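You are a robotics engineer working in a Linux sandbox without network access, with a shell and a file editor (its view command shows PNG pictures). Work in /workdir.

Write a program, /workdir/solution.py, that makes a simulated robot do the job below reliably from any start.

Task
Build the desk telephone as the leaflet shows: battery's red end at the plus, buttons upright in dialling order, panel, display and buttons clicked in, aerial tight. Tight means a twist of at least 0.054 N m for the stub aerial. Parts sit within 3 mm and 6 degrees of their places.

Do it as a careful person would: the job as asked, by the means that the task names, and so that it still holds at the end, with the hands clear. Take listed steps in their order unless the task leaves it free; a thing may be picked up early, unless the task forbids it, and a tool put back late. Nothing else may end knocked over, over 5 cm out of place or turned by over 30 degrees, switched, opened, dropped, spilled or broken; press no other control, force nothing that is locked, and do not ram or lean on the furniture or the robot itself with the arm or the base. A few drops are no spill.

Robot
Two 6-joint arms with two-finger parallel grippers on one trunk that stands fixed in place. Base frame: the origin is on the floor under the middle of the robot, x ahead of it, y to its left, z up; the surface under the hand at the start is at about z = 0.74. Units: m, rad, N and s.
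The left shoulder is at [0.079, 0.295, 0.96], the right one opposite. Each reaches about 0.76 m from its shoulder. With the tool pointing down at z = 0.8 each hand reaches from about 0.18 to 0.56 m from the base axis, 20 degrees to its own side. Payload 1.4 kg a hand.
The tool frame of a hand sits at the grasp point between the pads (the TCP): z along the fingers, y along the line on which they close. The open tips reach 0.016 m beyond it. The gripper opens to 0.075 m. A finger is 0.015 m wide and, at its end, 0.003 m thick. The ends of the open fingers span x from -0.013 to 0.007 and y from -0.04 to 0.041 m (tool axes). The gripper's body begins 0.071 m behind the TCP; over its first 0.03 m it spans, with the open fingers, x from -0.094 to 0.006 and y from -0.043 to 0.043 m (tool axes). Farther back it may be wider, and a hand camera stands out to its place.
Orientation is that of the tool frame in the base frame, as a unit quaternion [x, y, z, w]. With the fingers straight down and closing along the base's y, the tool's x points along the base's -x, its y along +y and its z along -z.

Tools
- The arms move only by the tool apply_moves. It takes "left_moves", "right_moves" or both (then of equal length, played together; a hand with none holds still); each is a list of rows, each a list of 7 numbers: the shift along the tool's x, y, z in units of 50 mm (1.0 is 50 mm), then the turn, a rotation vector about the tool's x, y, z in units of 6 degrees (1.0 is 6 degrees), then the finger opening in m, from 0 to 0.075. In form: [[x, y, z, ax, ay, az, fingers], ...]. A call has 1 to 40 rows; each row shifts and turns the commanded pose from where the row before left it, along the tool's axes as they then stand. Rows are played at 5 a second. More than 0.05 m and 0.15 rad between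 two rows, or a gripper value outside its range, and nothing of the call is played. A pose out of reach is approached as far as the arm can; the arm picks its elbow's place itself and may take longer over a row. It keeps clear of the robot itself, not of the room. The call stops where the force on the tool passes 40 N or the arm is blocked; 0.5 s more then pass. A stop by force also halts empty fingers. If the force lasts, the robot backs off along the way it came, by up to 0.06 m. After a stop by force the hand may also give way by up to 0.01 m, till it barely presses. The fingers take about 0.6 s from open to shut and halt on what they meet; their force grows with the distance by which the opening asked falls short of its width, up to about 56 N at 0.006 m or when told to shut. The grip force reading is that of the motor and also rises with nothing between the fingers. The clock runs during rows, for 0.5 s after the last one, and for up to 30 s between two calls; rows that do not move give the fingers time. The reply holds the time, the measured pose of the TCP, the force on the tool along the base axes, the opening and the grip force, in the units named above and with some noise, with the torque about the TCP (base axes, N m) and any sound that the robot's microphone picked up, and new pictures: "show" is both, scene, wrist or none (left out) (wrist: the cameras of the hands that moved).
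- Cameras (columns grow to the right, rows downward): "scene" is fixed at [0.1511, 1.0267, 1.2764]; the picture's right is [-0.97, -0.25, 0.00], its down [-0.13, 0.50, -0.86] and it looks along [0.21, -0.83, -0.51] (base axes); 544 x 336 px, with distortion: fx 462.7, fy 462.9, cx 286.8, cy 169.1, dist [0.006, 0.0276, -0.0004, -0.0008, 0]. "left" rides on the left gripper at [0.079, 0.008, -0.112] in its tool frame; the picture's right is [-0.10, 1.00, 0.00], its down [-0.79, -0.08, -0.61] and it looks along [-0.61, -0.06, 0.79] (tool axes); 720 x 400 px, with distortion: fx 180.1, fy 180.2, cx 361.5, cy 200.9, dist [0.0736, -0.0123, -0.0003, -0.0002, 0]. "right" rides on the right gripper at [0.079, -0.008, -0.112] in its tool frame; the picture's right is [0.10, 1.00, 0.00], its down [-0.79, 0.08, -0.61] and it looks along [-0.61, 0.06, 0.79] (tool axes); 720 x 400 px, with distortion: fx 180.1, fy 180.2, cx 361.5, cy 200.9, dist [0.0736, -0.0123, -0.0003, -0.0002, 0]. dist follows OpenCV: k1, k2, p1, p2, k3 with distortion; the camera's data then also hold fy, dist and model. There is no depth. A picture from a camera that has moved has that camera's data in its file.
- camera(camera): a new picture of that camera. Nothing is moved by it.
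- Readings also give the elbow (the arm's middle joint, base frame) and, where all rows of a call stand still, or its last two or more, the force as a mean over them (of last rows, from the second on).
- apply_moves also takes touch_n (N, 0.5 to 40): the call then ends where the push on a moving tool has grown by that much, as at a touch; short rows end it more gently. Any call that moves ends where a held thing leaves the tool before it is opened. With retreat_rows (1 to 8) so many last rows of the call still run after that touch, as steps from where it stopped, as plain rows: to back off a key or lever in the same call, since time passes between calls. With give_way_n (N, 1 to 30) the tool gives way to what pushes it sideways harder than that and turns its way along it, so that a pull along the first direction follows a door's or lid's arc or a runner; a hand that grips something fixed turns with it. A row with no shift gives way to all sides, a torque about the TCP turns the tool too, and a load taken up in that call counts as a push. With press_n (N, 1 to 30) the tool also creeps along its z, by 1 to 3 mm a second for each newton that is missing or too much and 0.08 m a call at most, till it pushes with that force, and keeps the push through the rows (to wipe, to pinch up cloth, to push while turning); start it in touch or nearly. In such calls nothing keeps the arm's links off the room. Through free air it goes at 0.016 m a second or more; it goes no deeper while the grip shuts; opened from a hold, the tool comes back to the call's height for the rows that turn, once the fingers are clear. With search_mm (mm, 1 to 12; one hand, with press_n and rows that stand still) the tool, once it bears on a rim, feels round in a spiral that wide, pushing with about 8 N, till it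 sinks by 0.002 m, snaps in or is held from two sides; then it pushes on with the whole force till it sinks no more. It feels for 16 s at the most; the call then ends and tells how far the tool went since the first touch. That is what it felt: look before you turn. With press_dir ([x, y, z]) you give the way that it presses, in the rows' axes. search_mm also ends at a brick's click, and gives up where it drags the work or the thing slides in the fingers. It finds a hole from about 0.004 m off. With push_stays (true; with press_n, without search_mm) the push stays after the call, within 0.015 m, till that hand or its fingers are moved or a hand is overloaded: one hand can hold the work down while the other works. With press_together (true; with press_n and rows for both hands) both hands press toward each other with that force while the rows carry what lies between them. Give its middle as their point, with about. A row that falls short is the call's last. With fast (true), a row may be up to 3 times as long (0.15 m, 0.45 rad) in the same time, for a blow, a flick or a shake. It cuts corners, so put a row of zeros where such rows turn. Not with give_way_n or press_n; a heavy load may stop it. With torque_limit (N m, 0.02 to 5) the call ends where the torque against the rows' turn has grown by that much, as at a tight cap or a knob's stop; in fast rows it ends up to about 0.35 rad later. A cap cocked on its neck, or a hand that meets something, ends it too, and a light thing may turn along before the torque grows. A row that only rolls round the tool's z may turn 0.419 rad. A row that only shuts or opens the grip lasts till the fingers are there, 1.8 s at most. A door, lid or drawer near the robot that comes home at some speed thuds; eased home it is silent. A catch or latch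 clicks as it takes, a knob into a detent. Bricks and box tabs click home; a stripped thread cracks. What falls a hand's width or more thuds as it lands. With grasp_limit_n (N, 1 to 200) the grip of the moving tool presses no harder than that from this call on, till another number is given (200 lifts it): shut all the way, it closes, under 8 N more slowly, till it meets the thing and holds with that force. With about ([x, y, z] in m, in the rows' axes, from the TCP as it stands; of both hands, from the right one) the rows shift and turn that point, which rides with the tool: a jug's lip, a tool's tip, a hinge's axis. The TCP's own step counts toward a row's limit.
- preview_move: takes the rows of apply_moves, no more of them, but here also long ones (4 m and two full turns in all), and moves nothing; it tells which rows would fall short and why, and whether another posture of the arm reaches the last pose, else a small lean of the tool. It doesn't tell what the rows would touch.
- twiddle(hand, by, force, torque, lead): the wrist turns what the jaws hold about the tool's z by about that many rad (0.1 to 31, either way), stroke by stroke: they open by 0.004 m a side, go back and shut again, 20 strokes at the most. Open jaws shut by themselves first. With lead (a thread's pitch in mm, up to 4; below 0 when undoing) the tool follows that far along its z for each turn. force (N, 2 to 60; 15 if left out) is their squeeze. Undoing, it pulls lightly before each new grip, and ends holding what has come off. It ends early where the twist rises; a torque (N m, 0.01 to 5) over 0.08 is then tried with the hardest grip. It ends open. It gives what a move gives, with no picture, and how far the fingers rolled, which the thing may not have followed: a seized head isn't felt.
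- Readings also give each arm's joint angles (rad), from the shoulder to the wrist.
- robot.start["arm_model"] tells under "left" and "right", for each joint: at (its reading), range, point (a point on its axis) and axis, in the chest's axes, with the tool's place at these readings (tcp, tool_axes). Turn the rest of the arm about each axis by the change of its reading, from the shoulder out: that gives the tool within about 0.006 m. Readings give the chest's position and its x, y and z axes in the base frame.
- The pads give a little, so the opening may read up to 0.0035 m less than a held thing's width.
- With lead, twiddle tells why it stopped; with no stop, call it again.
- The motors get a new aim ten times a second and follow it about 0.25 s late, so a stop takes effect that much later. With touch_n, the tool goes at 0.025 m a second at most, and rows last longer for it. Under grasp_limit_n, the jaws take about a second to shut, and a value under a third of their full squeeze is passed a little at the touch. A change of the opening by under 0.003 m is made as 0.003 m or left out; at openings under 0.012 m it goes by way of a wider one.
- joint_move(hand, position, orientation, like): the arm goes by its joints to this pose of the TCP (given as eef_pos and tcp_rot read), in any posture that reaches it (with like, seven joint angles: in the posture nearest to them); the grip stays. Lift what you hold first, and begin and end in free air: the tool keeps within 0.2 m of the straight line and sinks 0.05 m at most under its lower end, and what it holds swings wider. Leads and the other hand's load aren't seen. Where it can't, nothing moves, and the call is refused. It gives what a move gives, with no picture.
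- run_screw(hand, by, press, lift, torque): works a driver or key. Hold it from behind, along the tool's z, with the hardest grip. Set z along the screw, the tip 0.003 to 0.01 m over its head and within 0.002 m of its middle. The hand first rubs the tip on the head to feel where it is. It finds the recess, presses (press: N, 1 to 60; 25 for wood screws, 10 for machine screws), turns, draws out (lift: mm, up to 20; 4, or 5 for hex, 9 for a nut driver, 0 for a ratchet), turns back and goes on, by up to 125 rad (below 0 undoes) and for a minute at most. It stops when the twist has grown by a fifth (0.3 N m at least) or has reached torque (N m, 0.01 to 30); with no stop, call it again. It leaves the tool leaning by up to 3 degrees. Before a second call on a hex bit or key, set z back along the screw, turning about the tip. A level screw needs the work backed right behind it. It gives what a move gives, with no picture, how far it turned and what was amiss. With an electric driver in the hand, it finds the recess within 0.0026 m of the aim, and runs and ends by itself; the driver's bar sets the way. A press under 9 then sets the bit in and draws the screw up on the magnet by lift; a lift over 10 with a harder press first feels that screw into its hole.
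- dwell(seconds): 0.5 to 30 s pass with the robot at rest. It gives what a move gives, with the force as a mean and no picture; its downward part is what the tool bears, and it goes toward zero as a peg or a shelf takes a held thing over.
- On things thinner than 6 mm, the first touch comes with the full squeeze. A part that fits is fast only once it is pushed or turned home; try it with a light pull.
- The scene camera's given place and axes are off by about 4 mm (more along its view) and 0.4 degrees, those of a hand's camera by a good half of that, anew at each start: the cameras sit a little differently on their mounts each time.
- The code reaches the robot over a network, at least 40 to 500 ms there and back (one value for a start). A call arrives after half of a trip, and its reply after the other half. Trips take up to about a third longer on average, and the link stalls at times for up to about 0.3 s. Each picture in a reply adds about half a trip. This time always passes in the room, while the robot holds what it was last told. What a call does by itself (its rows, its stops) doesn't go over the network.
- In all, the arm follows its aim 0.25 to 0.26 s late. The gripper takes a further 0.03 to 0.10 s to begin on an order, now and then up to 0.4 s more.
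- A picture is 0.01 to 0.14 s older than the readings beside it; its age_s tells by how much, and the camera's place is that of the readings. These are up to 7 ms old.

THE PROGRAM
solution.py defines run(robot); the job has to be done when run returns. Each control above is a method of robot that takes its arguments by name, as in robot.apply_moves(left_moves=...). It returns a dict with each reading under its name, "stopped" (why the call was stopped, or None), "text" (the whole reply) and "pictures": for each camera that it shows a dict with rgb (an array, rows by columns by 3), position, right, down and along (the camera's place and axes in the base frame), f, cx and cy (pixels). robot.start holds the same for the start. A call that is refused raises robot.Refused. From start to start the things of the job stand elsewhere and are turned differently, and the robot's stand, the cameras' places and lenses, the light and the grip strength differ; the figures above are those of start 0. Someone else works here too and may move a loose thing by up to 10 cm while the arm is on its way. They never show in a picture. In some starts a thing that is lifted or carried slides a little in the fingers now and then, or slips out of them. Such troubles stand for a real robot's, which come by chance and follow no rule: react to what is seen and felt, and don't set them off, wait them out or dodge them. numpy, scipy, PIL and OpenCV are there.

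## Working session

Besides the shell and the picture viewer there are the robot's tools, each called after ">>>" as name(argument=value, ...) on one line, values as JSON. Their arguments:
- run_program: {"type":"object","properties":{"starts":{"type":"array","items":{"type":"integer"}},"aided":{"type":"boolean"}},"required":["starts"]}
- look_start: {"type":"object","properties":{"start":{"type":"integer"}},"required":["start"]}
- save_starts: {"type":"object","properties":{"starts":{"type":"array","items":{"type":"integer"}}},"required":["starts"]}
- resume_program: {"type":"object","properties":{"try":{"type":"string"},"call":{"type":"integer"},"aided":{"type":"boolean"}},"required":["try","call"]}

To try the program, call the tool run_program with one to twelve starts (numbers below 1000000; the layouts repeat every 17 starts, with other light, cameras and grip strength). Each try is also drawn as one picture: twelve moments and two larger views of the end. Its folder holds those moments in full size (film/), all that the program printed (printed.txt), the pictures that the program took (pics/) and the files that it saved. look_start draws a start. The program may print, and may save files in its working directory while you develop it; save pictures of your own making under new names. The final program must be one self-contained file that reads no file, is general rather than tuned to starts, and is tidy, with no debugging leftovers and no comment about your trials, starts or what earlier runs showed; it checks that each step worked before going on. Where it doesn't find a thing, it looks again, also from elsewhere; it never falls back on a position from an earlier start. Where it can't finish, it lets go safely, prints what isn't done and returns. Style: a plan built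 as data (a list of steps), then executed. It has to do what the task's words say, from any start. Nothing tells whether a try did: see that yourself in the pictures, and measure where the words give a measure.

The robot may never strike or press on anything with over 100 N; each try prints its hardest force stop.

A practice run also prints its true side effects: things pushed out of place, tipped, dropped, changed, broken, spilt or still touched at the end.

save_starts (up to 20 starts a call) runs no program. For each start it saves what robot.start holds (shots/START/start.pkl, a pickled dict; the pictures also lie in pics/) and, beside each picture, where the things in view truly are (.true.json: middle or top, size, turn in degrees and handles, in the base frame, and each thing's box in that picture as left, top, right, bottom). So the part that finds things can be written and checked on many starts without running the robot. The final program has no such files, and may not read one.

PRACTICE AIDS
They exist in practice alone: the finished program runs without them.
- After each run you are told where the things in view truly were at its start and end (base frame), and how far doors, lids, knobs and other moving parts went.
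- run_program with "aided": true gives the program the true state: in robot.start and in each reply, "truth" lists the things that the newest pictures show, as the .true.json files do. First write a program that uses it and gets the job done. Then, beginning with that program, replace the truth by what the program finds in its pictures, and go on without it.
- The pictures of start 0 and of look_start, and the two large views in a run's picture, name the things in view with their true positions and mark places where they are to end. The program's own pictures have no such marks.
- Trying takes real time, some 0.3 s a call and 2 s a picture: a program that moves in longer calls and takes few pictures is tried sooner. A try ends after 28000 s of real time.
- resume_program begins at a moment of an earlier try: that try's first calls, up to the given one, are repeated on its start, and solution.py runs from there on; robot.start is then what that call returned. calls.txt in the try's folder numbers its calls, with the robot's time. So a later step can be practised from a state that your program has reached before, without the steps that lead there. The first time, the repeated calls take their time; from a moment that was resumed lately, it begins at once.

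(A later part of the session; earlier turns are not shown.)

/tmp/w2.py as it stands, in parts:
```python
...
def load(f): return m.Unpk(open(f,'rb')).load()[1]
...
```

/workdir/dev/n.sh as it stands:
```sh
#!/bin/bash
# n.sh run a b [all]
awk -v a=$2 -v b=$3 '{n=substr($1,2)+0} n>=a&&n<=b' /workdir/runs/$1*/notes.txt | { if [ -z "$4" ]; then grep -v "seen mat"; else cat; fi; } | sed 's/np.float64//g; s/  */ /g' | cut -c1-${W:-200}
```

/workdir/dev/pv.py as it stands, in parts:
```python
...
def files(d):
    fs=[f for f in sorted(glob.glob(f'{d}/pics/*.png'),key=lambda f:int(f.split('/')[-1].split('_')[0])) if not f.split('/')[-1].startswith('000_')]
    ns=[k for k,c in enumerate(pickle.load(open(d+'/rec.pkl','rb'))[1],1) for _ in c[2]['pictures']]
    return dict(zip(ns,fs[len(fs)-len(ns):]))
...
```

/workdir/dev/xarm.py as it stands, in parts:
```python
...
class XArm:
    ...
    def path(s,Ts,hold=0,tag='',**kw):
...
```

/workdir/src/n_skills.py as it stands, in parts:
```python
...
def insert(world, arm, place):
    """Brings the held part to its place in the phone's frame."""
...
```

```bash
cd /workdir; cat src/d_view.py src/i_room.py
```

```text
# ---------------------------------------------------------------- pictures and fitting shapes to them

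Profiles = collections.namedtuple("Profiles", "points share rate place strength contrast")
PALE, DARK, GREEN, RED, BRIGHT, OTHER = range(6)


def ramp(values, low, high):
    return np.clip((values - low) / (high - low), 0, 1)


def spread(along, about):
    """A pose's covariance from its deviations in mm and degrees (one figure or three each)."""
    return np.diag(np.r_[np.ones(3) * along * MM, np.ones(3) * about * DEG] ** 2)


def lever(origin, point):
    """Turns a nudge about `origin` into the same motion as a nudge about `point`."""
    A = np.eye(6)
    A[:3, 3:] = -np.cross(np.eye(3), point[:3, 3] - origin[:3, 3])
    return A


class Body:
    """A shape at a believed pose. Without a `doubt` (covariance) a fit leaves it where it is."""

    def __init__(self, shape, T, doubt=None):
        self.shape, self.T, self.doubt = shape, T, doubt

    @property
    def middle(self):
        return apply(self.T, self.shape.middle)


class View:
    """A picture with its lens and its camera's believed pose."""

    def __init__(self, picture):
        self.rgb = picture["rgb"]
        self.focal = np.array([picture["f"], picture.get("fy", picture["f"])])
        self.centre = np.array([picture["cx"], picture["cy"]])
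        self.lens = np.array(picture.get("dist", np.zeros(5)), float)
        axes = Rotation.from_matrix(np.array([picture["right"], picture["down"], picture["along"]]).T)
        self.T = pose(picture["position"], axes.as_matrix())
        self.doubt = self.mat_tone = None
        self.blocked = np.zeros(self.rgb.shape[:2], np.uint8)
        self.blockers = []

    def smooth(self):
        return cv2.GaussianBlur(self.rgb.astype(np.float32), (0, 0), 0.6)

    def blue(self):
        red, green, blue = cv2.split(cv2.GaussianBlur(self.smooth, (0, 0), 1.0))
        return cv2.morphologyEx(np.minimum(blue - red, 3 * (blue - green)) / (blue + red + 20), cv2.MORPH_CLOSE,
                                np.ones((5, 5)))

    def tones(self):
        return np.log(self.smooth + 8)

    def tints(self, tones):
        """How far tones are pale, dark, green, red, pale or green, and anything but the mat's blue (last axis)."""
        red, green, blue = np.moveaxis(tones - self.mat_tone, -1, 0)
        greenness, light = green - (red + blue) / 2, (red + green + blue) / 3
        is_green, is_red = ramp(greenness, 0.1, 0.2), ramp(-greenness, 0.2, 0.35)
        other = np.maximum(ramp(red - blue, 0.12, 0.35), is_green)
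        plain = other * (1 - is_green) * (1 - is_red)
        pale, dark = plain * ramp(light, -0.1, 0.2), plain * ramp(-light, -0.15, 0.1)
        return np.stack([pale, dark, is_green, is_red, pale + is_green, other], -1)

    def from_hand(self, mount):
        """The same picture in the tool's frame, with nothing counted as hidden."""
        view = copy.copy(self)
        view.T, view.doubt, view.blocked, view.blockers = mount, None, np.zeros_like(self.blocked), []
        return view

    def project(self, points):
        local = (points - self.T[:3, 3]) @ self.T[:3, :3]
        depth = np.maximum(local[..., 2], 1e-3)
        x, y = local[..., 0] / depth, local[..., 1] / depth
        k1, k2, p1, p2, k3 = self.lens
        r2 = np.minimum(x * x + y * y, 6.0)
        scale = 1 + r2 * (k1 + r2 * (k2 + r2 * k3))
        u = x * scale + 2 * p1 * np.clip(x * y, -6, 6) + p2 * (r2 + 2 * np.minimum(x * x, 6))
        v = y * scale + 2 * p2 * np.clip(x * y, -6, 6) + p1 * (r2 + 2 * np.minimum(y * y, 6))
        return np.stack([u, v], -1) * self.focal + self.centre

    def rays(self, pixels):
        K = np.array([[self.focal[0], 0, self.centre[0]], [0, self.focal[1], self.centre[1]], [0, 0, 1]])
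        flat = cv2.undistortPointsIter(np.array(pixels, float).reshape(-1, 1, 2), K, self.lens, None, None,
                                       (cv2.TERM_CRITERIA_COUNT, 20, 0))[:, 0]
        return unit(np.c_[flat, np.ones(len(flat))]) @ self.T[:3, :3].T

    def shows(self, points):
        """Which points lie in the picture and are not behind the gripper."""
        u, v = np.moveaxis(self.project(points), -1, 0)
        rows, columns = self.blocked.shape
        inside = (u > 4) & (v > 4) & (u < columns - 5) & (v < rows - 5)
        return inside & (self.blocked[(v * inside).astype(int), (u * inside).astype(int)] == 0)

    def hidden(self, points, but=()):
        hidden = np.zeros(len(points), bool)
        for body in self.blockers:
            if not any(body is other for other in but):
                back = inverse(body.T)
                hidden |= body.shape.hides(apply(back, self.T[:3, 3]), apply(back, points), 0.3 * MM)
        return hidden

    def sample(self, points, image=None):
        pixels = self.project(points).astype(np.float32)
        return cv2.remap(self.smooth if image is None else image, pixels, None, cv2.INTER_CUBIC,
                         borderMode=cv2.BORDER_REPLICATE)

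    def seen(self, body, but=()):
        """The indices of a body's edge points that should show."""
        shape = body.shape
        eye = apply(inverse(body.T), self.T[:3, 3])
        index = np.flatnonzero(shape.facing(eye))
        index = index[self.shows(apply(body.T, shape.points[index]))]
        index = index[~shape.hides(eye, shape.points[index])]
        return index[~self.hidden(apply(body.T, shape.points[index]), (body, *but))]

    def profiles(self, body, index, reach, image=None):
        """Looks across a body's edges, `reach` pixels to either side, in half pixels."""
        points = apply(body.T, body.shape.points[index])
        pixels = self.project(points)
        rates = np.stack([self.project(points + 1e-5 * axis) - pixels for axis in np.eye(3)], -1) / 1e-5
        along = np.einsum("nij,nj->ni", rates, body.shape.tangents[index] @ body.T[:3, :3].T)
        density = np.minimum(1.0, np.linalg.norm(along, axis=1) * body.shape.spacing * MM / 2.5)
        along = unit(along)
        across = along[:, ::-1] * [-1, 1]
        offsets = np.arange(-np.ceil(reach) - 2.5, np.ceil(reach) + 2.6, 0.5)
        spots = pixels[:, None] + offsets[:, None] * across[:, None]
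        image = self.smooth if image is None else image
        profile = sum(cv2.remap(image, (spots + k * along[:, None]).astype(np.float32), None, cv2.INTER_CUBIC,
                                borderMode=cv2.BORDER_REPLICATE) for k in (-1, 0, 1)) / 3
        profile = profile.reshape(len(points), len(offsets), -1)
        step = np.linalg.norm(profile[:, 5:-3] - profile[:, 3:-5], axis=2)
        light = profile.mean(2)
        ridge = 2 * light[:, 4:-4] - light[:, :-8] - light[:, 8:]
        is_line = body.shape.kind[index, None] == LINE
        response = np.where(is_line, ridge, step)
        before, here, after = response[:, :-2], response[:, 1:-1], response[:, 2:]
        contrast = np.where(is_line, light[:, 5:-5] - np.maximum(light[:, 1:-9], light[:, 9:-1]), here)
        contrast = np.maximum(contrast, 0) / (4 + 0.05 * np.abs(light[:, 5:-5]))
        strength = ((here > before) & (here >= after)) * contrast ** 2 / (1 + contrast ** 2)
        curvature = np.minimum(before - 2 * here + after, -1e-6)
        place = offsets[5:-5] + np.clip(0.25 * (before - after) / curvature, -0.25, 0.25)
        return Profiles(points, density * body.shape.weight[index], np.einsum("ni,nij->nj", across, rates), place,
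                        strength, contrast)

    def edges(self, body, index, width, image=None):
        """For edge points: the points, the pixels to the likeliest edge across them, its strength, their shares
        and the pixels across per metre."""
        found = self.profiles(body, index, 2 * width, image)
        best = np.arange(len(index)), (found.strength * (1 + 0.15 * np.log1p(found.contrast))
                                       * np.exp(-0.5 * (found.place / width) ** 2)).argmax(1)
        return found.points, found.place[best], found.strength[best], found.share, found.rate


def agreement(views, body, changes, reach):
    """How much of a body's edges lies on the pictures' edges after each of many nudges about its middle, of up to
    `reach` mm, and how much edge there was to see."""
    scores, amount = np.zeros(len(changes)), 1e-6
    for view in views:
        index = view.seen(body)
        if len(index):
            found = view.profiles(body, index, 2 * reach + 2)
            soft = np.pad(found.strength, ((0, 0), (3, 3)))
            soft = np.max([np.roll(soft, k, axis=1) * np.exp(-0.2 * k * k) for k in range(-2, 3)], axis=0)
            rates = np.c_[found.rate, np.cross(found.points - body.middle, found.rate)]
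            amount = amount + found.share.sum()
            for some in np.array_split(np.arange(len(changes)), len(changes) // 500 + 1):
                columns = np.clip(np.rint(2 * rates @ changes[some].T) + soft.shape[1] // 2, 0, soft.shape[1] - 1)
                scores[some] += found.share @ np.take_along_axis(soft, columns.astype(int), 1)
    return scores, amount


def snap(views, body, reach):
    """The level nudge, up to `reach` mm, that lays most of a body's edges on the pictures' edges.

    Also returns by how much that raises their share, and how much edge there was to see.
    """
    steps = np.arange(-reach, reach + 1) * MM
    turns = steps[abs(steps) < min(reach - 0.5, 600 / reach ** 2) * MM] / body.shape.radius
    changes = grid(steps, steps, [0], [0], [0], turns)
    scores, amount = agreement(views, body, changes, reach)
    distances = np.hypot(np.linalg.norm(changes[:, :2], axis=1), changes[:, 5] * body.shape.radius)
    best = np.argmax(scores / amount - 0.05 * distances / (reach * MM))
    change = lever(pose(body.middle), body.T) @ changes[best]
    return change, (scores[best] - scores[distances < 1.1 * MM].max()) / amount, amount


def adjust(views, bodies, widths, channel=None, believed=None):
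    """Moves the doubtful ones among views and bodies till the bodies' edges lie on the pictures' edges.

    Each of them gets `sure`, the covariance that is left. Returns, for each body, the share of its
    edges that the pictures bear out and how much edge there was to see.
    """
    free = [item for item in (*views, *bodies) if item.doubt is not None]
    slots = {id(item): slice(6 * k, 6 * k + 6) for k, item in enumerate(free)}
    believed = [(believed or {}).get(item, item.T) for item in free]
    prior = block_diag(*[np.linalg.inv(item.doubt) for item in free]) if free else np.zeros((0, 0))
    information, visible = prior, {}
    for round_, width in enumerate(widths):
        rows, offsets, weights, shares, owners = [np.zeros((0, len(prior)))], [[]], [[]], [[]], [[]]
        for view, (k, body) in itertools.product(views, enumerate(bodies)):
            if round_ % 3 == 0:
                visible[id(view), k] = view.seen(body)
            if len(visible[id(view), k]):
                points, offset, strength, share, rate = view.edges(body, visible[id(view), k], width,
                                                                   channel and channel(view))
                row = np.zeros((len(points), len(prior)))
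                for item, sign in ((view, -1), (body, 1)):
                    if item.doubt is not None:
                        row[:, slots[id(item)]] = sign * np.c_[rate, np.cross(points - item.T[:3, 3], rate)]
                for gathered, new in zip((rows, offsets, weights, shares, owners),
                                         (row, offset, strength * share, share, np.full(len(points), k))):
                    gathered.append(new)
        rows, offsets, weights, shares, owners = map(np.concatenate, (rows, offsets, weights, shares, owners))
        pull = prior @ np.concatenate([[]] + [gap(T, item.T) for T, item in zip(believed, free)])
        step = np.zeros(len(prior))
        for tolerance in (1.0, 0.7, 0.5, 0.5):
            trust = weights / (1 + ((offsets - rows @ step) / (tolerance * width)) ** 2) ** 2 / (0.5 * width) ** 2
            information = prior + rows.T @ (rows * trust[:, None])
            step = np.linalg.solve(information, pull + rows.T @ (trust * offsets))
        for item in free:
            item.T = nudge(item.T, step[slots[id(item)]])
    covariance = np.linalg.inv(information)
    for item in free:
        item.sure = covariance[slots[id(item)], slots[id(item)]]
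    borne = weights * np.exp(-0.5 * ((offsets - rows @ step) / 0.6) ** 2)
    amounts = np.bincount(owners.astype(int), shares, len(bodies))
    return np.bincount(owners.astype(int), borne, len(bodies)) / (amounts + 1e-6), amounts


def overlap(view, mat, doubt):
    """The nudge of the camera, within its doubt, that lays the mat's outline most tightly round the picture's blue."""
    random = np.random.default_rng(0)
    v, u = random.integers(view.blocked.shape, size=(9000, 2)).T
    v, u = v[view.blocked[v, u] == 0], u[view.blocked[v, u] == 0]
    vote = 1.15 * ramp(view.blue[v, u] / np.percentile(view.blue[v, u], 97), 0.4, 0.6) - 0.15
    rays, middle, scatter = view.rays(np.c_[u, v]).T.astype(np.float32), np.zeros(6), doubt
    for _ in range(14):
        changes = middle + random.standard_normal((160, 6)) @ np.linalg.cholesky(scatter).T
        turned = Rotation.from_rotvec(changes[:, 3:]).as_matrix().astype(np.float32) @ rays
        eyes = (view.T[:3, 3] + changes[:, :3] - mat.T[:3, 3]).astype(np.float32)[..., None]
        hits = abs(eyes[:, :2] + turned[:, :2] * eyes[:, 2:] / np.maximum(-turned[:, 2:], 1e-3))
        scores = ((hits[:, 0] < mat.shape.high[0]) & (hits[:, 1] < mat.shape.high[1])) @ vote
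        best = changes[np.argsort((changes @ np.linalg.inv(doubt) * changes).sum(1) - scores)[:24]]
        scatter = 0.2 * scatter + 0.8 * (best - middle).T @ (best - middle) / len(best)
        middle = best.mean(0)
    return middle


def grid(*axes):
    return np.array(list(itertools.product(*axes)), float)


# ---------------------------------------------------------------- keeping clear of things

STAND = 0.16, 0.857  # how far ahead and how high the robot's own platform reaches
TURRET = 0.066, 1.02  # how far from its axis and how high the hand has to keep off an arm's swivel


class Relief:
    """How high things stand over each millimetre of the table, also with every thing grown sideways."""

    size = np.array([1100, 1500])
    growths = {"exact": 0, "fine": 2, "coarse": 11, "links": 45}

    def __init__(self, mat, bodies, columns=()):
        self.origin = mat.T[:2, 3] - [0.6, 0.75]
        ahead, left = np.ix_(*(self.origin[k] + np.arange(self.size[k]) * MM for k in (0, 1)))
        x, y = ahead - mat.T[0, 3], left - mat.T[1, 3]
        table = np.where((abs(x) < 0.175) & (abs(y) < 0.43), MAT_TOP, MAT_TOP - MAT_THICKNESS)
        leaflet = np.clip((x - 0.21) * 1.75, 0, 0.28) * (abs(y) < 0.22)
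        wall, clutter, stand = 2.0 * (y < -0.565), 0.12 * (y > 0.58), 0.12 * ((ahead < STAND[0]) & (abs(left) < 0.44))
        heights = (table + leaflet + wall + clutter + stand).astype(np.float32)
        outlines = [apply(body.T, corners) for body in bodies for corners in body.shape.corners] + list(columns)
        for corners in sorted(outlines, key=lambda points: points[:, 2].max()):
            cv2.fillConvexPoly(heights, cv2.convexHull(np.array(self.cells(corners)[::-1], np.int32).T.copy()),
                               float(corners[:, 2].max()))
        self.maps = {name: cv2.dilate(heights, np.ones((2 * grow + 1,) * 2, np.uint8))
                     for name, grow in self.growths.items()}

    def cells(self, points):
        return tuple(np.clip(np.rint((points[..., k] - self.origin[k]) / MM), 0, self.size[k] - 1).astype(np.int32)
                     for k in (0, 1))

    def over(self, name, poses, points):
        """For each pose, the least height of the points (given in its axes) over what is below them."""
        placed = (points.astype(np.float32) @ poses[:, :3, :3].transpose(0, 2, 1).astype(np.float32)
                  + poses[:, None, :3, 3].astype(np.float32))
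        return (placed[..., 2] - self.maps[name][self.cells(placed)]).min(1)

    def links_clear(self, chain, q):
        frames, spots = chain.links(q), chain.points
        least = [self.over("links", frames[link], np.array(points)) for link, points in (
            (3, np.linspace(spots[2], spots[3], 5)), (4, [spots[3], 2 * spots[4] - chain.wrist]),
            (6, [chain.wrist, (2 * chain.wrist + chain.tool[:3, 3]) / 3]))]
        return np.min(least, axis=0) - 0.045

    def clearance(self, arm, tools, q, opening, fine=True):
        """How high each of the tool's poses keeps the arm over everything, less the margins its bulkier parts need."""
        fingers, body = hand_points(round(opening / MM))
        read = arm.chain.forward(q)
        corners = body @ read[:, :3, :3].transpose(0, 2, 1) + read[:, None, :3, 3]
        off_stand = np.linalg.norm(np.maximum(corners[..., ::2] - STAND, 0), axis=-1).min(1) - 0.02
        radial = np.linalg.norm(corners[..., :2] - arm.chain.points[0, :2], axis=-1)
        off_turret = np.maximum(radial - TURRET[0], corners[..., 2] - TURRET[1]).min(1)
        return np.min([self.over("fine" if fine else "coarse", tools, fingers), off_stand, off_turret,
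                       self.over("coarse", tools, body) - 0.004, self.links_clear(arm.chain, q)], axis=0)
```

```bash
cd /workdir; grep -n "SLIPPED\|TROUBLE\|Finder\|found\|STEP" runs/053_start27/notes.txt | sed 's/  */ /g' | cut -c1-170 | awk -F'[#: ]' '$3>292' | head -70; cat dev/replay.py; cat dev/pv.py
```

```text
310:#300 Finder 0.25/0.20 0.16/0.27 0.16/0.29 0.16/0.28
312:#302 Finder 0.19/0.30 0.16/0.27 0.16/0.28 0.16/0.29
315:#306 Finder 0.12/0.28 0.11/0.19 0.11/0.21 0.11/0.19
318:#310 Finder 0.17/0.23 0.13/0.23 0.13/0.23 0.09/0.21
333:#340 Finder 0.28/0.25 0.28/0.26 0.24/0.26 0.24/0.26
335:#343 Finder 0.28/0.26 0.24/0.26 0.24/0.26 0.23/0.25
338:#348 Finder 0.24/0.26 0.23/0.21 0.23/0.25 0.23/0.23
341:#353 Finder 0.23/0.22 0.22/0.24 0.19/0.23 0.19/0.15
342:#353 TROUBLE fit the display can't find the button 7
346:#362 Finder 0.31/0.34 0.31/0.40 0.22/0.30 0.21/0.27
347:#362 HeapFinder 0.79/0.00 0.56/0.33 0.43/0.31 0.39/0.33
348:#362 found button 7 [0.3 0.03 0.76] False [-0.03 0.05 1. ]
373:#389 STEP lay the handset in its cradle
379:#397 Finder 0.59/0.67 0.30/0.42 0.19/0.30 0.15/0.31
380:#397 HeapFinder 0.63/0.00
381:#397 found button 7 [ 0.39 -0.03 0.75] False [-0.01 1. 0.01]
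455:#481 TROUBLE lay the handset in its cradle the handset does not go in
456:#485 SLIPPED handset [0.48 0.23 0.83] 0.0 
457:#485 TROUBLE lay the handset in its cradle dropped for a test
461:#493 Finder 0.06/0.26
462:#493 Finder 0.10/0.20 0.06/0.04 0.06/0.06 0.06/0.05
463:#493 HeapFinder 0.46/0.19 0.37/0.28 0.33/0.19 0.33/0.25
464:#493 HeapFinder 0.50/0.04 0.47/0.27 0.40/0.45 0.36/0.30
467:#497 Finder 
468:#497 Finder 
469:#497 HeapFinder 0.44/0.35 0.40/0.13 0.40/0.26 0.27/0.15
470:#497 HeapFinder 0.46/0.20 0.43/0.01 0.43/0.29 0.42/0.30
473:#501 Finder 
474:#501 Finder 
475:#501 HeapFinder 0.40/0.23 0.38/0.26 0.24/0.17 0.15/0.18
476:#501 HeapFinder 0.44/0.23 0.42/0.22 0.42/0.25 0.28/0.03
479:#505 Finder 
480:#505 Finder 
481:#505 HeapFinder 0.36/0.21 0.36/0.19 0.23/0.15 0.13/0.12
482:#505 HeapFinder 0.44/0.20 0.39/0.21 0.39/0.23 0.25/0.18
497:#534 Finder 0.39/0.19 0.39/0.22 0.39/0.24 0.34/0.21
498:#534 Finder 0.41/0.14 0.40/0.20 0.40/0.17 0.39/0.15
499:#534 HeapFinder 0.41/0.24 0.41/0.24 0.40/0.22 0.39/0.24
500:#534 HeapFinder 0.40/0.19 0.40/0.16 0.40/0.21 0.39/0.24
503:#539 Finder 0.34/0.20 0.34/0.19 0.33/0.16 0.32/0.16
504:#539 Finder 0.38/0.41 0.38/0.14 0.37/0.13 0.35/0.34
505:#539 HeapFinder 0.37/0.06 0.36/0.26 0.32/0.03 0.29/0.19
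506:#539 HeapFinder 0.39/0.19 0.38/0.09 0.37/0.12 0.36/0.07
511:#547 Finder 0.36/0.20 0.36/0.19 0.35/0.17 0.32/0.16
512:#547 Finder 0.38/0.24 0.37/0.33 0.37/0.35 0.35/0.32
513:#547 HeapFinder 0.35/0.14 0.33/0.20 0.29/0.23 0.29/0.17
514:#547 HeapFinder 0.41/0.18 0.33/0.26 0.32/0.28 0.31/0.33
519:#555 Finder 0.32/0.16 0.29/0.17 0.29/0.23 0.29/0.22
520:#555 Finder 0.34/0.34 0.33/0.29 0.31/0.27 0.30/0.21
521:#555 HeapFinder 0.36/0.24 0.28/0.18 0.27/0.18 0.24/0.15
522:#555 HeapFinder 0.40/0.24 0.32/0.21 0.31/0.19 0.30/0.28
523:#555 TROUBLE lay the handset in its cradle can't find the handset
527:#561 Finder 
528:#561 Finder 0.11/0.20 0.07/0.10 0.07/0.07 0.07/0.08
529:#561 HeapFinder 0.42/0.24 0.39/0.31 0.33/0.26 0.33/0.20
530:#561 HeapFinder 0.51/0.04 0.44/0.42 0.40/0.39 0.37/0.27
532:#563 Finder 0.13/0.19 0.06/0.13
533:#563 Finder 0.11/0.20 0.07/0.07 0.06/0.05
534:#563 HeapFinder 0.50/0.22 0.46/0.26 0.32/0.30 0.28/0.18
535:#563 HeapFinder 0.53/0.32 0.52/0.34 0.40/0.04 0.39/0.33
540:#571 Finder 0.07/0.13 0.07/0.07
541:#571 Finder 0.10/0.04
542:#571 HeapFinder 0.45/0.19 0.31/0.20 0.27/0.09 0.26/0.06
543:#571 HeapFinder 0.47/0.19 0.34/0.18 0.33/0.05 0.31/0.01
548:#579 Finder 0.07/0.08 0.06/0.09
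549:#579 Finder 
550:#579 HeapFinder 0.42/0.25 0.26/0.11 0.23/0.16 0.14/0.23
551:#579 HeapFinder 0.44/0.22 0.33/0.15 0.29/0.14 0.26/0.17
566:#608 Finder 0.40/0.25 0.39/0.21 0.39/0.20 0.39/0.21
567:#608 Finder 0.41/0.15 0.41/0.21 0.40/0.19 0.40/0.19
"Replays a recorded run through its own solution.py; snapshots of the world at each call"
import sys,glob,pickle,copy,cv2,numpy as np,types,io,contextlib,os
sys.path.insert(0,'/workdir/dev'); from pv import files
class End(BaseException): pass
class Fake:
    class Refused(Exception): pass
    def __init__(s,d,stop=None):
        s.start,s.log=pickle.load(open(d+'/rec.pkl','rb')); s.F=files(d); s.k=0; s.stop=stop; s.hook=None
    def __getattr__(s,name):
        def call(**kw):
            if s.hook: s.hook(s.k,name,kw)
            if s.k>=len(s.log) or s.k==s.stop: raise End()
            n,kw0,r=s.log[s.k]; s.k+=1
            if n!=name: print('diverged at',s.k,n,name); raise End()
            r=copy.deepcopy(r)
            for p in r.get('pictures',{}).values(): p['rgb']=cv2.imread(s.F[s.k])[...,::-1].copy()
            return r
        return call
def rundir(run): return sorted(glob.glob(f'/workdir/runs/{run}*'))[0]
def module(d):
    m=types.ModuleType('sol'); sys.modules['sol']=m; exec(compile(open(d+'/solution.py').read(),d+'/solution.py','exec'),m.__dict__); return m
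"pv.py run cols zoom x0,y0,w,h n n n ... : crops of a run's pictures by call number (turned upright); dN = overlay"
import sys,glob,cv2,numpy as np,pickle
sys.path.insert(0,'/workdir/dev'); from sheet import sheet
def files(d):
    fs=[f for f in sorted(glob.glob(f'{d}/pics/*.png'),key=lambda f:int(f.split('/')[-1].split('_')[0])) if not f.split('/')[-1].startswith('000_')]
    ns=[k for k,c in enumerate(pickle.load(open(d+'/rec.pkl','rb'))[1],1) for _ in c[2]['pictures']]
    return dict(zip(ns,fs[len(fs)-len(ns):]))
if __name__=='__main__':
    run,cols,z=sys.argv[1],int(sys.argv[2]),float(sys.argv[3]); x,y,w,h=map(int,sys.argv[4].split(',')); ims=[]
    d=glob.glob(f'/workdir/runs/{run}*')[0]; F=files(d)
    for n in sys.argv[5:]:
        if n[0]=='d':
            im=cv2.imread(glob.glob(f'{d}/dbg_{int(n[1:]):04d}.jpg')[0])[...,::-1]; im=cv2.resize(im[2*y:2*(y+h),2*x:2*(x+w)],None,fx=z/2,fy=z/2,interpolation=cv2.INTER_AREA if z<2 else cv2.INTER_CUBIC)
        else:
            im=cv2.imread(F[int(n)])[...,::-1]
            if 'scene' not in F[int(n)]: im=im[::-1,::-1]
            im=cv2.resize(im[y:y+h,x:x+w],None,fx=z,fy=z,interpolation=cv2.INTER_CUBIC)
        ims.append((255*(im/255.)**.75).astype(np.uint8))
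    sheet(ims,cols,'/tmp/a.png',sys.argv[5:])
```

```bash
cd /workdir; W=170 dev/n.sh 053_start27 389 482 | cut -c1-150 | head -80; cd dev; python - <<'EOF'
import sys; sys.path.insert(0,'.')
from pv import *
F=files('/workdir/runs/053_start27'); print([k for k in F if 395<k<510])
EOF
```

```text
#389 done display 0.88 [-1. -0.1 0.8 -0.9 1.6 -0. ] 1.3 ['snap']
#389 STEP lay the handset in its cradle
#391 check button 7 0.17 [-1.71 -0.14 -1.56]
#397 Finder 0.59/0.67 0.30/0.42 0.19/0.30 0.15/0.31
#397 HeapFinder 0.63/0.00
#397 found button 7 [ 0.39 -0.03 0.75] False [-0.01 1. 0.01]
#397 hop handset 0.39 None 0.0 [0 0]
#399 take handset left lean 9 sup 0.57 [ 1.1 -0.4 -0.4 -0.1 -0.2 -1.9]
#405 grip [-0.2 0.1 -1.3 0. 0.2 -0.2] w 37.5 sup 0.47 [-1.5 -0.3 -0.4 0.1 0.2 -0.3] sz 0.39
#408 held 0.38 -> 0.52 [-0.5 0. 2.7 0. 0.9 0.2] 0.26
#408 sight off [-0.4 4.5 24.5 1. -0.1 -0.4] push 0.17
#410 held 0.38 -> 0.46 [ 1.5 -0.3 -1.1 0.2 2.8 -0.2] 0.17
#410 sight off [ 0.5 0.5 12.8 0.4 0. 0.3] push 0.26
#416 settled in 6 [ 0. -0.2 -0.3 0.1 0.2 0.6]
#417 kin [-0.5 -0.3 6.4 -0.5 0.3 0.7] 
#418 press 1.8 [-2.73, 1.71, 3.88] [540.6 160.4 797.6] 
#419 press 3.3 [-0.72, 2.03, 4.51] [540.8 160.3 797.4] 
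#420 press 4.8 [-1.3, 2.46, 5.85] [541.1 160. 796.8] 
#421 press 6.3 [-1.81, 3.72, 6.92] [541.2 160. 796.1] 
#422 press 7.8 [-2.35, 4.21, 7.59] [541.3 160. 795.9] 
#423 sway [ 0.61 4.98 -0. ] [-6.16, 2.13, 5.25] [ 0.5 -0.7 2.6] 
#424 press 1.5 [-1.53, 1.66, 6.43] [541.7 161.5 794.5] 
#426 held 0.30 -> 0.46 [ 1.8 -0.5 -0.4 0.2 3.2 -0. ] 0.45
#426 sight off [ 1. -3.6 4. -6.3 -0. 0.3] push 7.31
#429 held 0.32 -> 0.48 [-1. -0.1 2.5 -0. -0.4 0.3] 0.27
#429 sight off [-2.6 1.3 17.2 -0.1 0.4 0. ] push 0.0
#430 settled in 1 [ 0.3 -0. 0.4 -0.1 0.2 -0. ]
#431 kin [ 1.1 -1.4 5.7 -0.7 0.1 0. ] 
#432 press 1.8 [-1.04, 1.93, 4.51] [542. 159.8 797.2] 
#433 press 3.3 [-0.41, 3.03, 6.32] [542. 159.8 796.8] 
#434 press 4.8 [-2.83, 3.97, 7.19] [541.8 159.5 796. ] 
#435 sway [-0.41 4.99 -0. ] [-0.4, 1.51, 5.01] [ 0.8 -0.6 3.3] 
#436 press 1.5 [0.23, 1.48, 6.08] [542.1 160.6 795.1] 
#438 held 0.30 -> 0.48 [ 1.8 -0.6 -1.5 0.1 3.3 -0.1] 0.47
#438 sight off [ 1.7 -3.3 6.1 -5.6 0.3 0.3] push 5.72
#441 held 0.39 -> 0.44 [-0.2 -0.3 1.3 0.3 0.4 0.2] 0.04
#441 sight off [-3.1 0.6 12.2 -0.2 0.5 0.1] push -1.85
#444 settled in 3 [ 0.2 0.2 -0.8 -0.1 0.2 -0.1]
#445 kin [-0.2 -1.4 4.7 -0.5 -0. 0. ] 
#446 press 1.9 [-5.6, 1.43, 3.13] [541.1 159.8 796.7] 
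#447 press 3.5 [-6.89, 2.97, 4.98] [541.4 159.2 796.1] 
#448 press 5.0 [1.27, 3.37, 6.69] [541.4 159.4 795.3] 
#449 press 6.5 [0.97, 4.47, 8.31] [541.2 159.4 794.3] 
#450 held 0.31 -> 0.47 [ 1.8 -0.5 -1. 0.1 2.8 0.1] 0.41
#450 sight off [ 1. -3.5 5.7 -4.8 0.1 0.2] push 8.47
#453 held 0.32 -> 0.52 [0.9 0.1 1.5 0. 1.3 0.5] 0.45
#453 sight off [-2.8 -1.8 15.7 -1.3 0.3 -0.8] push -1.49
#459 settled in 6 [ 0.2 -0.3 0.2 -0.2 -0.3 0.1]
#460 kin [-0.8 -2. 5.3 -0.7 -0.3 0.1] 
#461 press 2.0 [-4.78, 1.69, 4.42] [540.7 159. 797.9] 
#462 press 3.5 [-3.8, 2.42, 5.08] [540.6 159. 797.6] 
#463 press 5.0 [-1.96, 2.78, 6.42] [540.8 158.8 797.3] 
#464 press 6.5 [-1.13, 3.46, 7.23] [540.8 158.8 796.8] 
#465 held 0.29 -> 0.45 [ 1.2 -0.6 -1.7 0.3 1.3 -0.3] 0.30
#465 sight off [ 0. -2.8 5.3 -1.6 -0.2 0.3] push 7.46
#468 held 0.44 -> 0.47 [ 0.3 -0.2 -0.1 0.3 0. 0.1] 0.01
#468 sight off [-3.7 0. 15. -0.1 0.9 0.1] push -1.35
#473 settled in 5 [-0.5 0.1 -0.3 0. -0.5 0. ]
#474 kin [-1.1 -2.3 5. -0.5 -0.4 0. ] 
#475 press 1.7 [-4.64, 2.38, 4.76] [540. 158.6 798.4] 
#476 press 3.2 [-5.03, 2.98, 5.48] [540. 158.3 798.2] 
#477 press 4.7 [-5.39, 3.92, 6.98] [540.1 158.5 797.3] 
#478 press 6.2 [-1.53, 2.98, 6.93] [540.1 158.8 797. ] 
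#479 press 7.7 [-1.46, 4.21, 8.67] [540.3 158.9 796.3] 
#480 held 0.33 -> 0.38 [ 1.3 0.2 0.4 -0.1 1.4 0.4] 0.11
#480 sight off [-0.4 -2.9 4.8 -1.8 -0.3 0. ] push 8.84
#481 TROUBLE lay the handset in its cradle the handset does not go in
[397, 399, 405, 408, 410, 426, 429, 438, 441, 450, 453, 465, 468, 480, 489, 491, 493, 495, 497, 499, 501, 503, 505, 507, 509]
```

```bash
cd /workdir/dev; python pv.py 053_start27 2 1.3 120,60,480,300 399 405 426 480 491 493; cd ..; grep -n "def handset_shape" -A22 src/g_parts.py; grep -n "def base_shape" -A32 src/g_parts.py; python - <<'EOF'
import pickle
st,log=pickle.load(open('/workdir/runs/053_start27/rec.pkl','rb'))
for k in (399,405,408,410,426,429,438,450,465,480,489,491,493):
    r=log[k-1][2]
    t={x['name']:x for x in r.get('truth',[])}
    print(k,[(n[:9],[round(c,4) for c in x['centre']],x.get('turn'),x.get('yaw'),x.get('tilt')) for n,x in t.items() if 'handset' in n or 'telephone base' in n])
EOF
```

```text
115:def handset_shape():
116-    shape = Shape()
117-    for y in (-59, 59):
118-        shape.rounded(-22.1, 22.1, y - 22.1, y + 22.1, 0, 27, 4.9, foot=0.3)
119-    shape.rounded(-19, 19, -76.2, 76.2, 19.6, 36, 5.9)
120-    return shape.done()
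121-
122-
123-def rails_shape():
124-    shape = Shape()
125-    shape.box(-50, 50, -28, 28, -8, 0)
126-    return shape.done()
127-
128-
129-def spot_shape():
130-    shape = Shape()
131-    shape.box(-1, 1, -1, 1, -1, 0)
132-    return shape.done()
133-
134-
135-def seat(x, y, z):
136-    return shift(x * MM, y * MM, z * MM)
137-
20:def base_shape():
21-    shape = Shape()
22-    shape.loop(rectangle(0, 0, 190, 180), 24, (0, 1), (1, 0))
23-    shape.loop(rectangle(0, 0, 190, 180), 0, (1, 0), (1, 0), weight=0.1)
24-    for x, y in rectangle(0, 0, 190, 180):
25-        shape.edge((x, y, 0), (x, y, 24), (x, 0, 0), (0, y, 0))
26-    shape.loop(rectangle(29, 0, 125.5, 173.5), 24, (0, 1), (-1, 0))
27-    shape.loop(rectangle(29, 0, 125.5, 173.5), 5, (0, 1), (-1, 0), HOLLOW, 0.5)
28-    shape.ring(29, 0, 125.5, 173.5, 3.2, 0, 24)
29-    shape.box(-95, 95, -90, 90, 0, 5, edges=False)
30-    shape.box(-95, -34, -90, 90, 0, 16, edges=False)
31-    shape.box(-95, -34, -33.8, 33.8, 0, 24, edges=False)
32-    for y in (-59, 59):
33-        shape.pocket(-66, y, 45.4, 45.4, 24, 2.5)
34-        shape.loop(rectangle(-66, y, 45.4, 45.4), 16, (0, 1), (-1, 0), HOLLOW, 0.5)
35-        shape.ring(-66, y, 45.4, 45.4, 3, 0, 21.5)
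36-        shape.ring(-66, y, 50.4, 50.4, 3.7, 0, 24)
37-    shape.mark(rectangle(2, -42, 52, 38), 9)
38-    shape.loop(rectangle(2, -42, 47, 33), 7.9, (-1, 1), (-1, 1))
39-    shape.mark(rectangle(58, -42, 44, 44), 9)
40-    shape.mark(circle(58, -42, 19.4, 32), 9)
41-    for x, y in itertools.product((-13, 71), (23, 65)):
42-        shape.lathe(x, y, [(4, 5), (4, 9)], foot=0)
43-    for x in (-14, 72):
44-        shape.lathe(x, 44, [(2, 5), (2, 14), (0.8, 16)], sides=12, foot=0)
45-    return shape.done()
46-
47-
48-def panel_shape():
49-    shape = Shape()
50-    shape.loop(rectangle(0, 0, 132, 180), 14, (0, 1), (1, 0))
51-    shape.loop(rectangle(0, 0, 132, 180), 4.4, (1, 0), (1, 0), weight=0.3)
52-    shape.box(-62, 62, -86, 86, 0, 4.4, edges=False)
399 [('telephone', [0.484, 0.163, 0.758], None, -180.0, 0), ('cordless ', [0.539, 0.538, 0.762], None, 12.0, 3)]
405 [('telephone', [0.484, 0.163, 0.758], None, -180.0, 0), ('cordless ', [0.542, 0.539, 0.766], None, 12.0, 3)]
408 [('telephone', [0.484, 0.163, 0.758], None, -180.0, 0), ('cordless ', [0.55, 0.167, 0.802], None, 180.0, 5)]
410 [('telephone', [0.484, 0.163, 0.758], None, -180.0, 0), ('cordless ', [0.55, 0.163, 0.79], None, -180.0, 4)]
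426 [('telephone', [0.484, 0.163, 0.758], None, -180.0, 0), ('cordless ', [0.551, 0.162, 0.781], None, -180.0, 1)]
429 [('telephone', [0.484, 0.163, 0.758], None, -180.0, 0), ('cordless ', [0.548, 0.164, 0.795], None, 180.0, 4)]
438 [('telephone', [0.484, 0.162, 0.758], None, -180.0, 0), ('cordless ', [0.551, 0.161, 0.782], None, -180.0, 2)]
450 [('telephone', [0.484, 0.162, 0.758], None, -180.0, 0), ('cordless ', [0.551, 0.161, 0.782], None, -180.0, 2)]
465 [('telephone', [0.484, 0.162, 0.758], None, -180.0, 0), ('cordless ', [0.55, 0.161, 0.784], None, -179.0, 3)]
480 [('telephone', [0.484, 0.162, 0.758], None, -180.0, 0), ('cordless ', [0.55, 0.161, 0.784], None, -180.0, 3)]
489 [('telephone', [0.484, 0.162, 0.758], None, -180.0, 0), ('cordless ', [0.502, 0.239, 0.785], None, 147.0, 17)]
491 [('telephone', [0.484, 0.162, 0.758], None, -180.0, 0), ('cordless ', [0.502, 0.239, 0.785], None, 147.0, 17)]
493 [('telephone', [0.484, 0.162, 0.758], None, -180.0, 0), ('cordless ', [0.502, 0.239, 0.785], None, 147.0, 17)]
```

View /tmp/a.png

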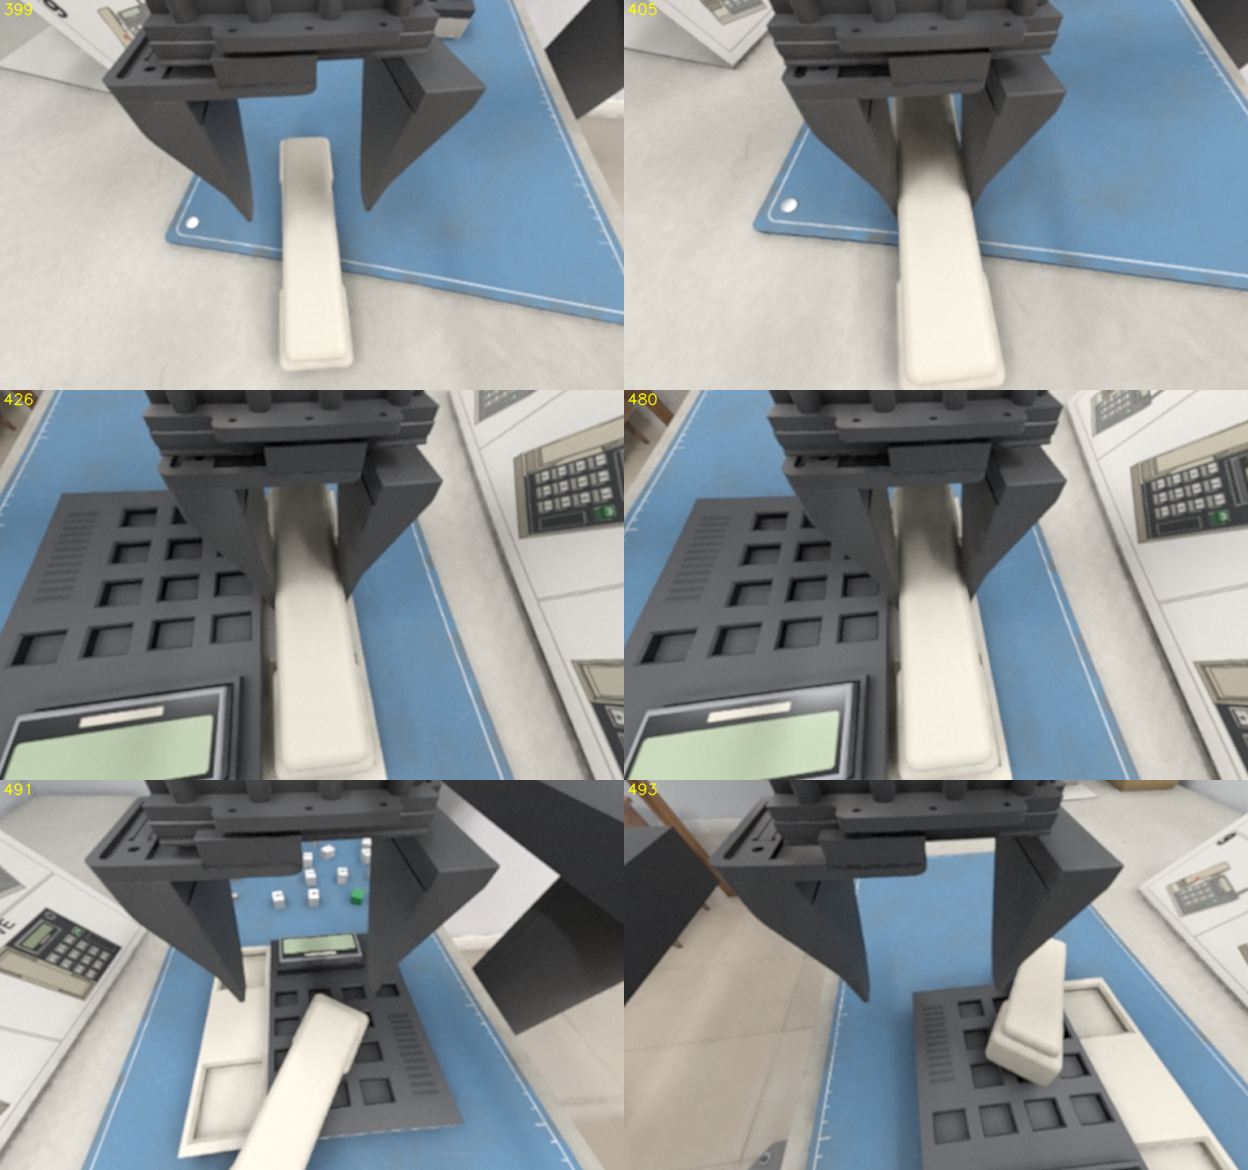

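```bash
cd /workdir; cat src/b_shape.py | sed -n 1,129p; sed -n 52,114p src/g_parts.py; sed -n 137,150p src/g_parts.py
```

```text
# ---------------------------------------------------------------- shapes (built in mm, kept in m)

SHARP, HOLLOW, ROUND, LINE = 0, 1, 2, 3


class Shape:
    """A thing as the edges that a camera sees on it and the convex solids that hide what is behind."""

    def __init__(self, spacing=3.0):
        self.spacing = spacing
        self.rows = []
        self.solids = []
        self.corners = []

    def edge(self, a, b, normal_a, normal_b, kind=SHARP, weight=1.0):
        a, b = np.array(a, float), np.array(b, float)
        length = np.linalg.norm(b - a)
        count = max(1, int(round(length / self.spacing)))
        margin = min(1.0, 0.25 * length) / length
        for f in margin + (1 - 2 * margin) * (np.arange(count) + 0.5) / count:
            self.rows.append(np.r_[(a + f * (b - a)) * MM, unit(b - a), unit(np.array(normal_a, float)),
                                   unit(np.array(normal_b, float)), kind, weight])

    def solid(self, points, edges=True, smooth=0.0, foot=1.0, weight=1.0):
        """A convex solid. Creases under `smooth` degrees show only in outline; `foot` weighs the lowest edges."""
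        points = np.array(points, float)
        hull = ConvexHull(points)
        planes = np.unique(np.round(hull.equations, 5), axis=0)
        self.solids.append(planes * [1, 1, 1, MM])
        self.corners.append(points[hull.vertices] * MM)
        if not edges:
            return
        lowest = points[:, 2].min() + 1e-6
        for i, (face, neighbours) in enumerate(zip(hull.simplices, hull.neighbors)):
            for k, j in enumerate(neighbours):
                crease = angle_between(hull.equations[i, :3], hull.equations[j, :3])
                a, b = points[np.delete(face, k)]
                share = weight * (foot if max(a[2], b[2]) < lowest else 1.0)
                if j > i and crease > 0.5 and share > 0:
                    self.edge(a, b, hull.equations[i, :3], hull.equations[j, :3],
                              ROUND if crease < smooth else SHARP, share)

    def box(self, x0, x1, y0, y1, z0, z1, **style):
        self.solid(list(itertools.product((x0, x1), (y0, y1), (z0, z1))), **style)

    def lathe(self, x, y, profile, sides=16, **style):
        self.solid([(*p, z) for r, z in profile for p in circle(x, y, r, sides)], smooth=400 / sides, **style)

    def rounded(self, x0, x1, y0, y1, z0, z1, r, **style):
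        turns = np.radians([0, 30, 60, 90])
        ball = [(np.cos(a) * np.cos(b), np.sin(a) * np.cos(b), np.sin(b)) for a in turns for b in turns]
        points = [(x + sx * r * u, y + sy * r * v, z + sz * r * w) for u, v, w in ball
                  for x, sx in ((x0 + r, -1), (x1 - r, 1)) for y, sy in ((y0 + r, -1), (y1 - r, 1))
                  for z, sz in ((z0 + r, -1), (z1 - r, 1))]
        self.solid(np.unique(np.round(points, 6), axis=0), smooth=60, **style)

    def loop(self, outline, z, before, after, kind=SHARP, weight=1.0):
        """Edges round an outline; the two faces' normals are given as (outward, upward)."""
        for a, b in zip(outline, np.roll(outline, -1, axis=0)):
            out = unit(np.array([b[1] - a[1], a[0] - b[0], 0.0]))
            self.edge((*a, z), (*b, z), before[0] * out + before[1] * UP, after[0] * out + after[1] * UP,
                      kind, weight)

    def mark(self, outline, z, weight=1.0):
        self.loop(outline, z, (0, 1), (0, 1), weight=weight)

    def pocket(self, x, y, width, length, top, chamfer, weight=1.0):
        self.loop(rectangle(x, y, width + 2 * chamfer, length + 2 * chamfer), top, (0, 1), (-1, 1), weight=weight)
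        self.loop(rectangle(x, y, width, length), top - chamfer, (-1, 1), (-1, 1), weight=weight)

    def ring(self, x, y, width, length, wall, z0, z1):
        """Four walls round a hollow of that width and length; they hide things but bring no edges."""
        for side in (-1, 1):
            self.box(x + side * width / 2, x + side * (width / 2 + wall), y - length / 2 - wall,
                     y + length / 2 + wall, z0, z1, edges=False)
            self.box(x - width / 2, x + width / 2, y + side * length / 2, y + side * (length / 2 + wall), z0, z1,
                     edges=False)

    def joined(self, other, T):
        """This shape with another one fixed to it at T."""
        both, turn = Shape(self.spacing), T[:3, :3].T
        rows = np.array(other.rows)
        both.rows = self.rows + list(np.c_[apply(T, rows[:, :3]), rows[:, 3:12] @ block_diag(turn, turn, turn),
                                           rows[:, 12], rows[:, 13] * other.spacing / self.spacing])
        both.solids = self.solids + [planes @ inverse(T) for planes in other.solids]
        both.corners = self.corners + [apply(T, corners) for corners in other.corners]
        return both.done()

    def done(self):
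        rows = np.array(self.rows).reshape(-1, 14)
        self.points, self.tangents, self.normal_a, self.normal_b = (rows[:, i:i + 3] for i in (0, 3, 6, 9))
        self.kind, self.weight = rows[:, 12], rows[:, 13]
        self.hull = np.vstack(self.corners)
        self.low, self.high = self.hull.min(0), self.hull.max(0)
        self.middle, self.radius = (self.low + self.high) / 2, np.linalg.norm(self.high - self.low) / 2
        return self

    def facing(self, eye):
        """Which edge points face an eye that is given in the shape's own frame."""
        sight = unit(eye - self.points)
        a, b = (sight * self.normal_a).sum(1), (sight * self.normal_b).sum(1)
        return np.select([self.kind == SHARP, self.kind == ROUND],
                         [np.maximum(a, b) > 0.03, a * b < 0], np.minimum(a, b) > 0.03)

    def hides(self, eye, points, grow=-0.15 * MM):
        """Which of the points lie behind the shape for that eye."""
        hidden = np.zeros(len(points), bool)
        near = np.linalg.norm(np.cross(unit(points - eye), self.middle - eye), axis=1) < self.radius + grow
        for planes in self.solids if near.any() else ():
            at_eye = (planes[:, :3] @ eye + planes[:, 3] - grow)[:, None]
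            at_point = planes[:, :3] @ points[near].T + planes[:, 3:] - grow
            crossing = at_eye / (at_eye - at_point + 1e-15)
            enter = np.where(at_eye > 0, np.where(at_point < 0, crossing, 2.0), 0.0).max(0)
            leave = np.where((at_eye <= 0) & (at_point > 0), crossing, 1.0).min(0)
            hidden[near] |= enter < leave
        return hidden

    def distance(self, points):
        """Roughly how far each point (of an array of any layout) lies outside the shape."""
        return np.min([(points @ planes[:, :3].T + planes[:, 3]).max(-1) for planes in self.solids], axis=0)


def rectangle(x, y, width, length):
    return np.array([(-1, -1), (1, -1), (1, 1), (-1, 1)]) * [width / 2, length / 2] + [x, y]


def circle(x, y, radius, sides=16):
    turns = (np.arange(sides) + 0.5) * 2 * np.pi / sides
    return np.c_[x + radius * np.cos(turns), y + radius * np.sin(turns)]
    shape.box(-62, 62, -86, 86, 0, 4.4, edges=False)
    shape.box(-66, 66, -90, 90, 4.4, 7, edges=False)
    for x, y in KEYS.values():
        shape.pocket(x, y, 20.6, 14.6, 14, 1.2)
        shape.loop(rectangle(x, y, 20.6, 14.6), 7, (0, 1), (-1, 0), HOLLOW, 0.5)
    for y0, y1 in ((-90, -74.3), (-59.7, -47.3), (-32.7, -20.3), (-5.7, 6.7), (21.3, 90)):
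        shape.box(-66, 66, y0, y1, 7, 13, edges=False)
    for x0, x1, y1 in ((-66, -60.3, 22), (-39.7, -28.3, 22), (-7.7, 3.7, 22), (24.3, 35.7, 22), (56.3, 66, 22),
                       (35, 57, 6.7)):
        shape.box(x0, x1, -90, y1, 7, 13, edges=False)
    shape.loop(rectangle(-14, 60, 88, 40), 24, (0, 1), (1, 0))
    shape.loop(rectangle(-14, 60, 88, 40), 14, (0, 1), (1, 0), HOLLOW, 0.5)
    shape.pocket(-14, 60, 80.7, 32.7, 24, 1.3)
    shape.loop(rectangle(-14, 60, 80.7, 32.7), 14, (0, 1), (-1, 0), HOLLOW, 0.5)
    shape.ring(-14, 60, 80.7, 32.7, 3.6, 13, 22.9)
    shape.lathe(50, 74, [(3, 13), (3, 20), (2, 21)], sides=12, foot=0)
    return shape.done()


def battery_shape():
    shape = Shape(2.0)
    shape.box(-23, 23, -16, 16, 0, 12, foot=0.3)
    shape.edge((8.3, -16, 12), (8.3, 16, 12), UP, UP)
    return shape.done()


def speaker_shape():
    shape = Shape(2.0)
    shape.lathe(0, 0, [(18, 0), (18, 3.7)], sides=24, foot=0.5)
    shape.lathe(0, 0, [(11, 3.7), (11, 14)], sides=20, foot=0.1)
    return shape.done()


def board_shape():
    shape = Shape()
    shape.box(-50, 50, -28, 28, 0, 1.6, foot=0.3)
    shape.box(-17, 17, -14, 14, 1.6, 10.6, foot=0.1)
    for x in (-43, 43):
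        shape.mark(circle(x, 0, 2.7, 8), 1.6, 0.7)
    return shape.done()


def display_shape():
    shape = Shape()
    shape.box(-40, 40, -16, 16, 0, 18, foot=0.3)
    shape.mark(rectangle(0, 3.8, 72.7, 20.3), 18)
    shape.mark(rectangle(0, -10.3, 31.7, 3.3), 18)
    return shape.done()


def button_shape():
    shape = Shape(1.5)
    shape.box(-10, 10, -7, 7, 0, 17)
    return shape.done()


def aerial_shape():
    shape = Shape(2.0)
    shape.lathe(0, 0, [(9.2, 0), (9.2, 14)], sides=20)
    shape.lathe(0, 0, [(7.1, 14), (6.5, 67)], sides=20, foot=0)
    return shape.done()




def grips(tip, closing, width, pitches, cost=0.0, back=0.0, floor=-99.0):
    """Ways to hold a part, each as (the tool's pose in the part's frame, the width between the fingers, a cost).

    The fingertips lie round the point `tip`, drawn `back` along the fingers and kept above `floor`, and close along
    the part's axis `closing`. At pitch 0 they come from above; a greater pitch leans the hand toward its camera.
    """
    down = {"x": spin("z", 90), "y": spin("z", 0), "z": spin("x", 90)}[closing] @ spin("y", 180)
    return [(seat(*tip[:2], max(tip[2], floor + 6.4 * abs(np.sin(pitch * DEG)))) @ down @ spin("z", flip)
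             @ spin("y", -pitch) @ shift(z=-TIP - back * MM), width * MM, cost)
            for flip in (0, 180) for pitch in pitches]
```

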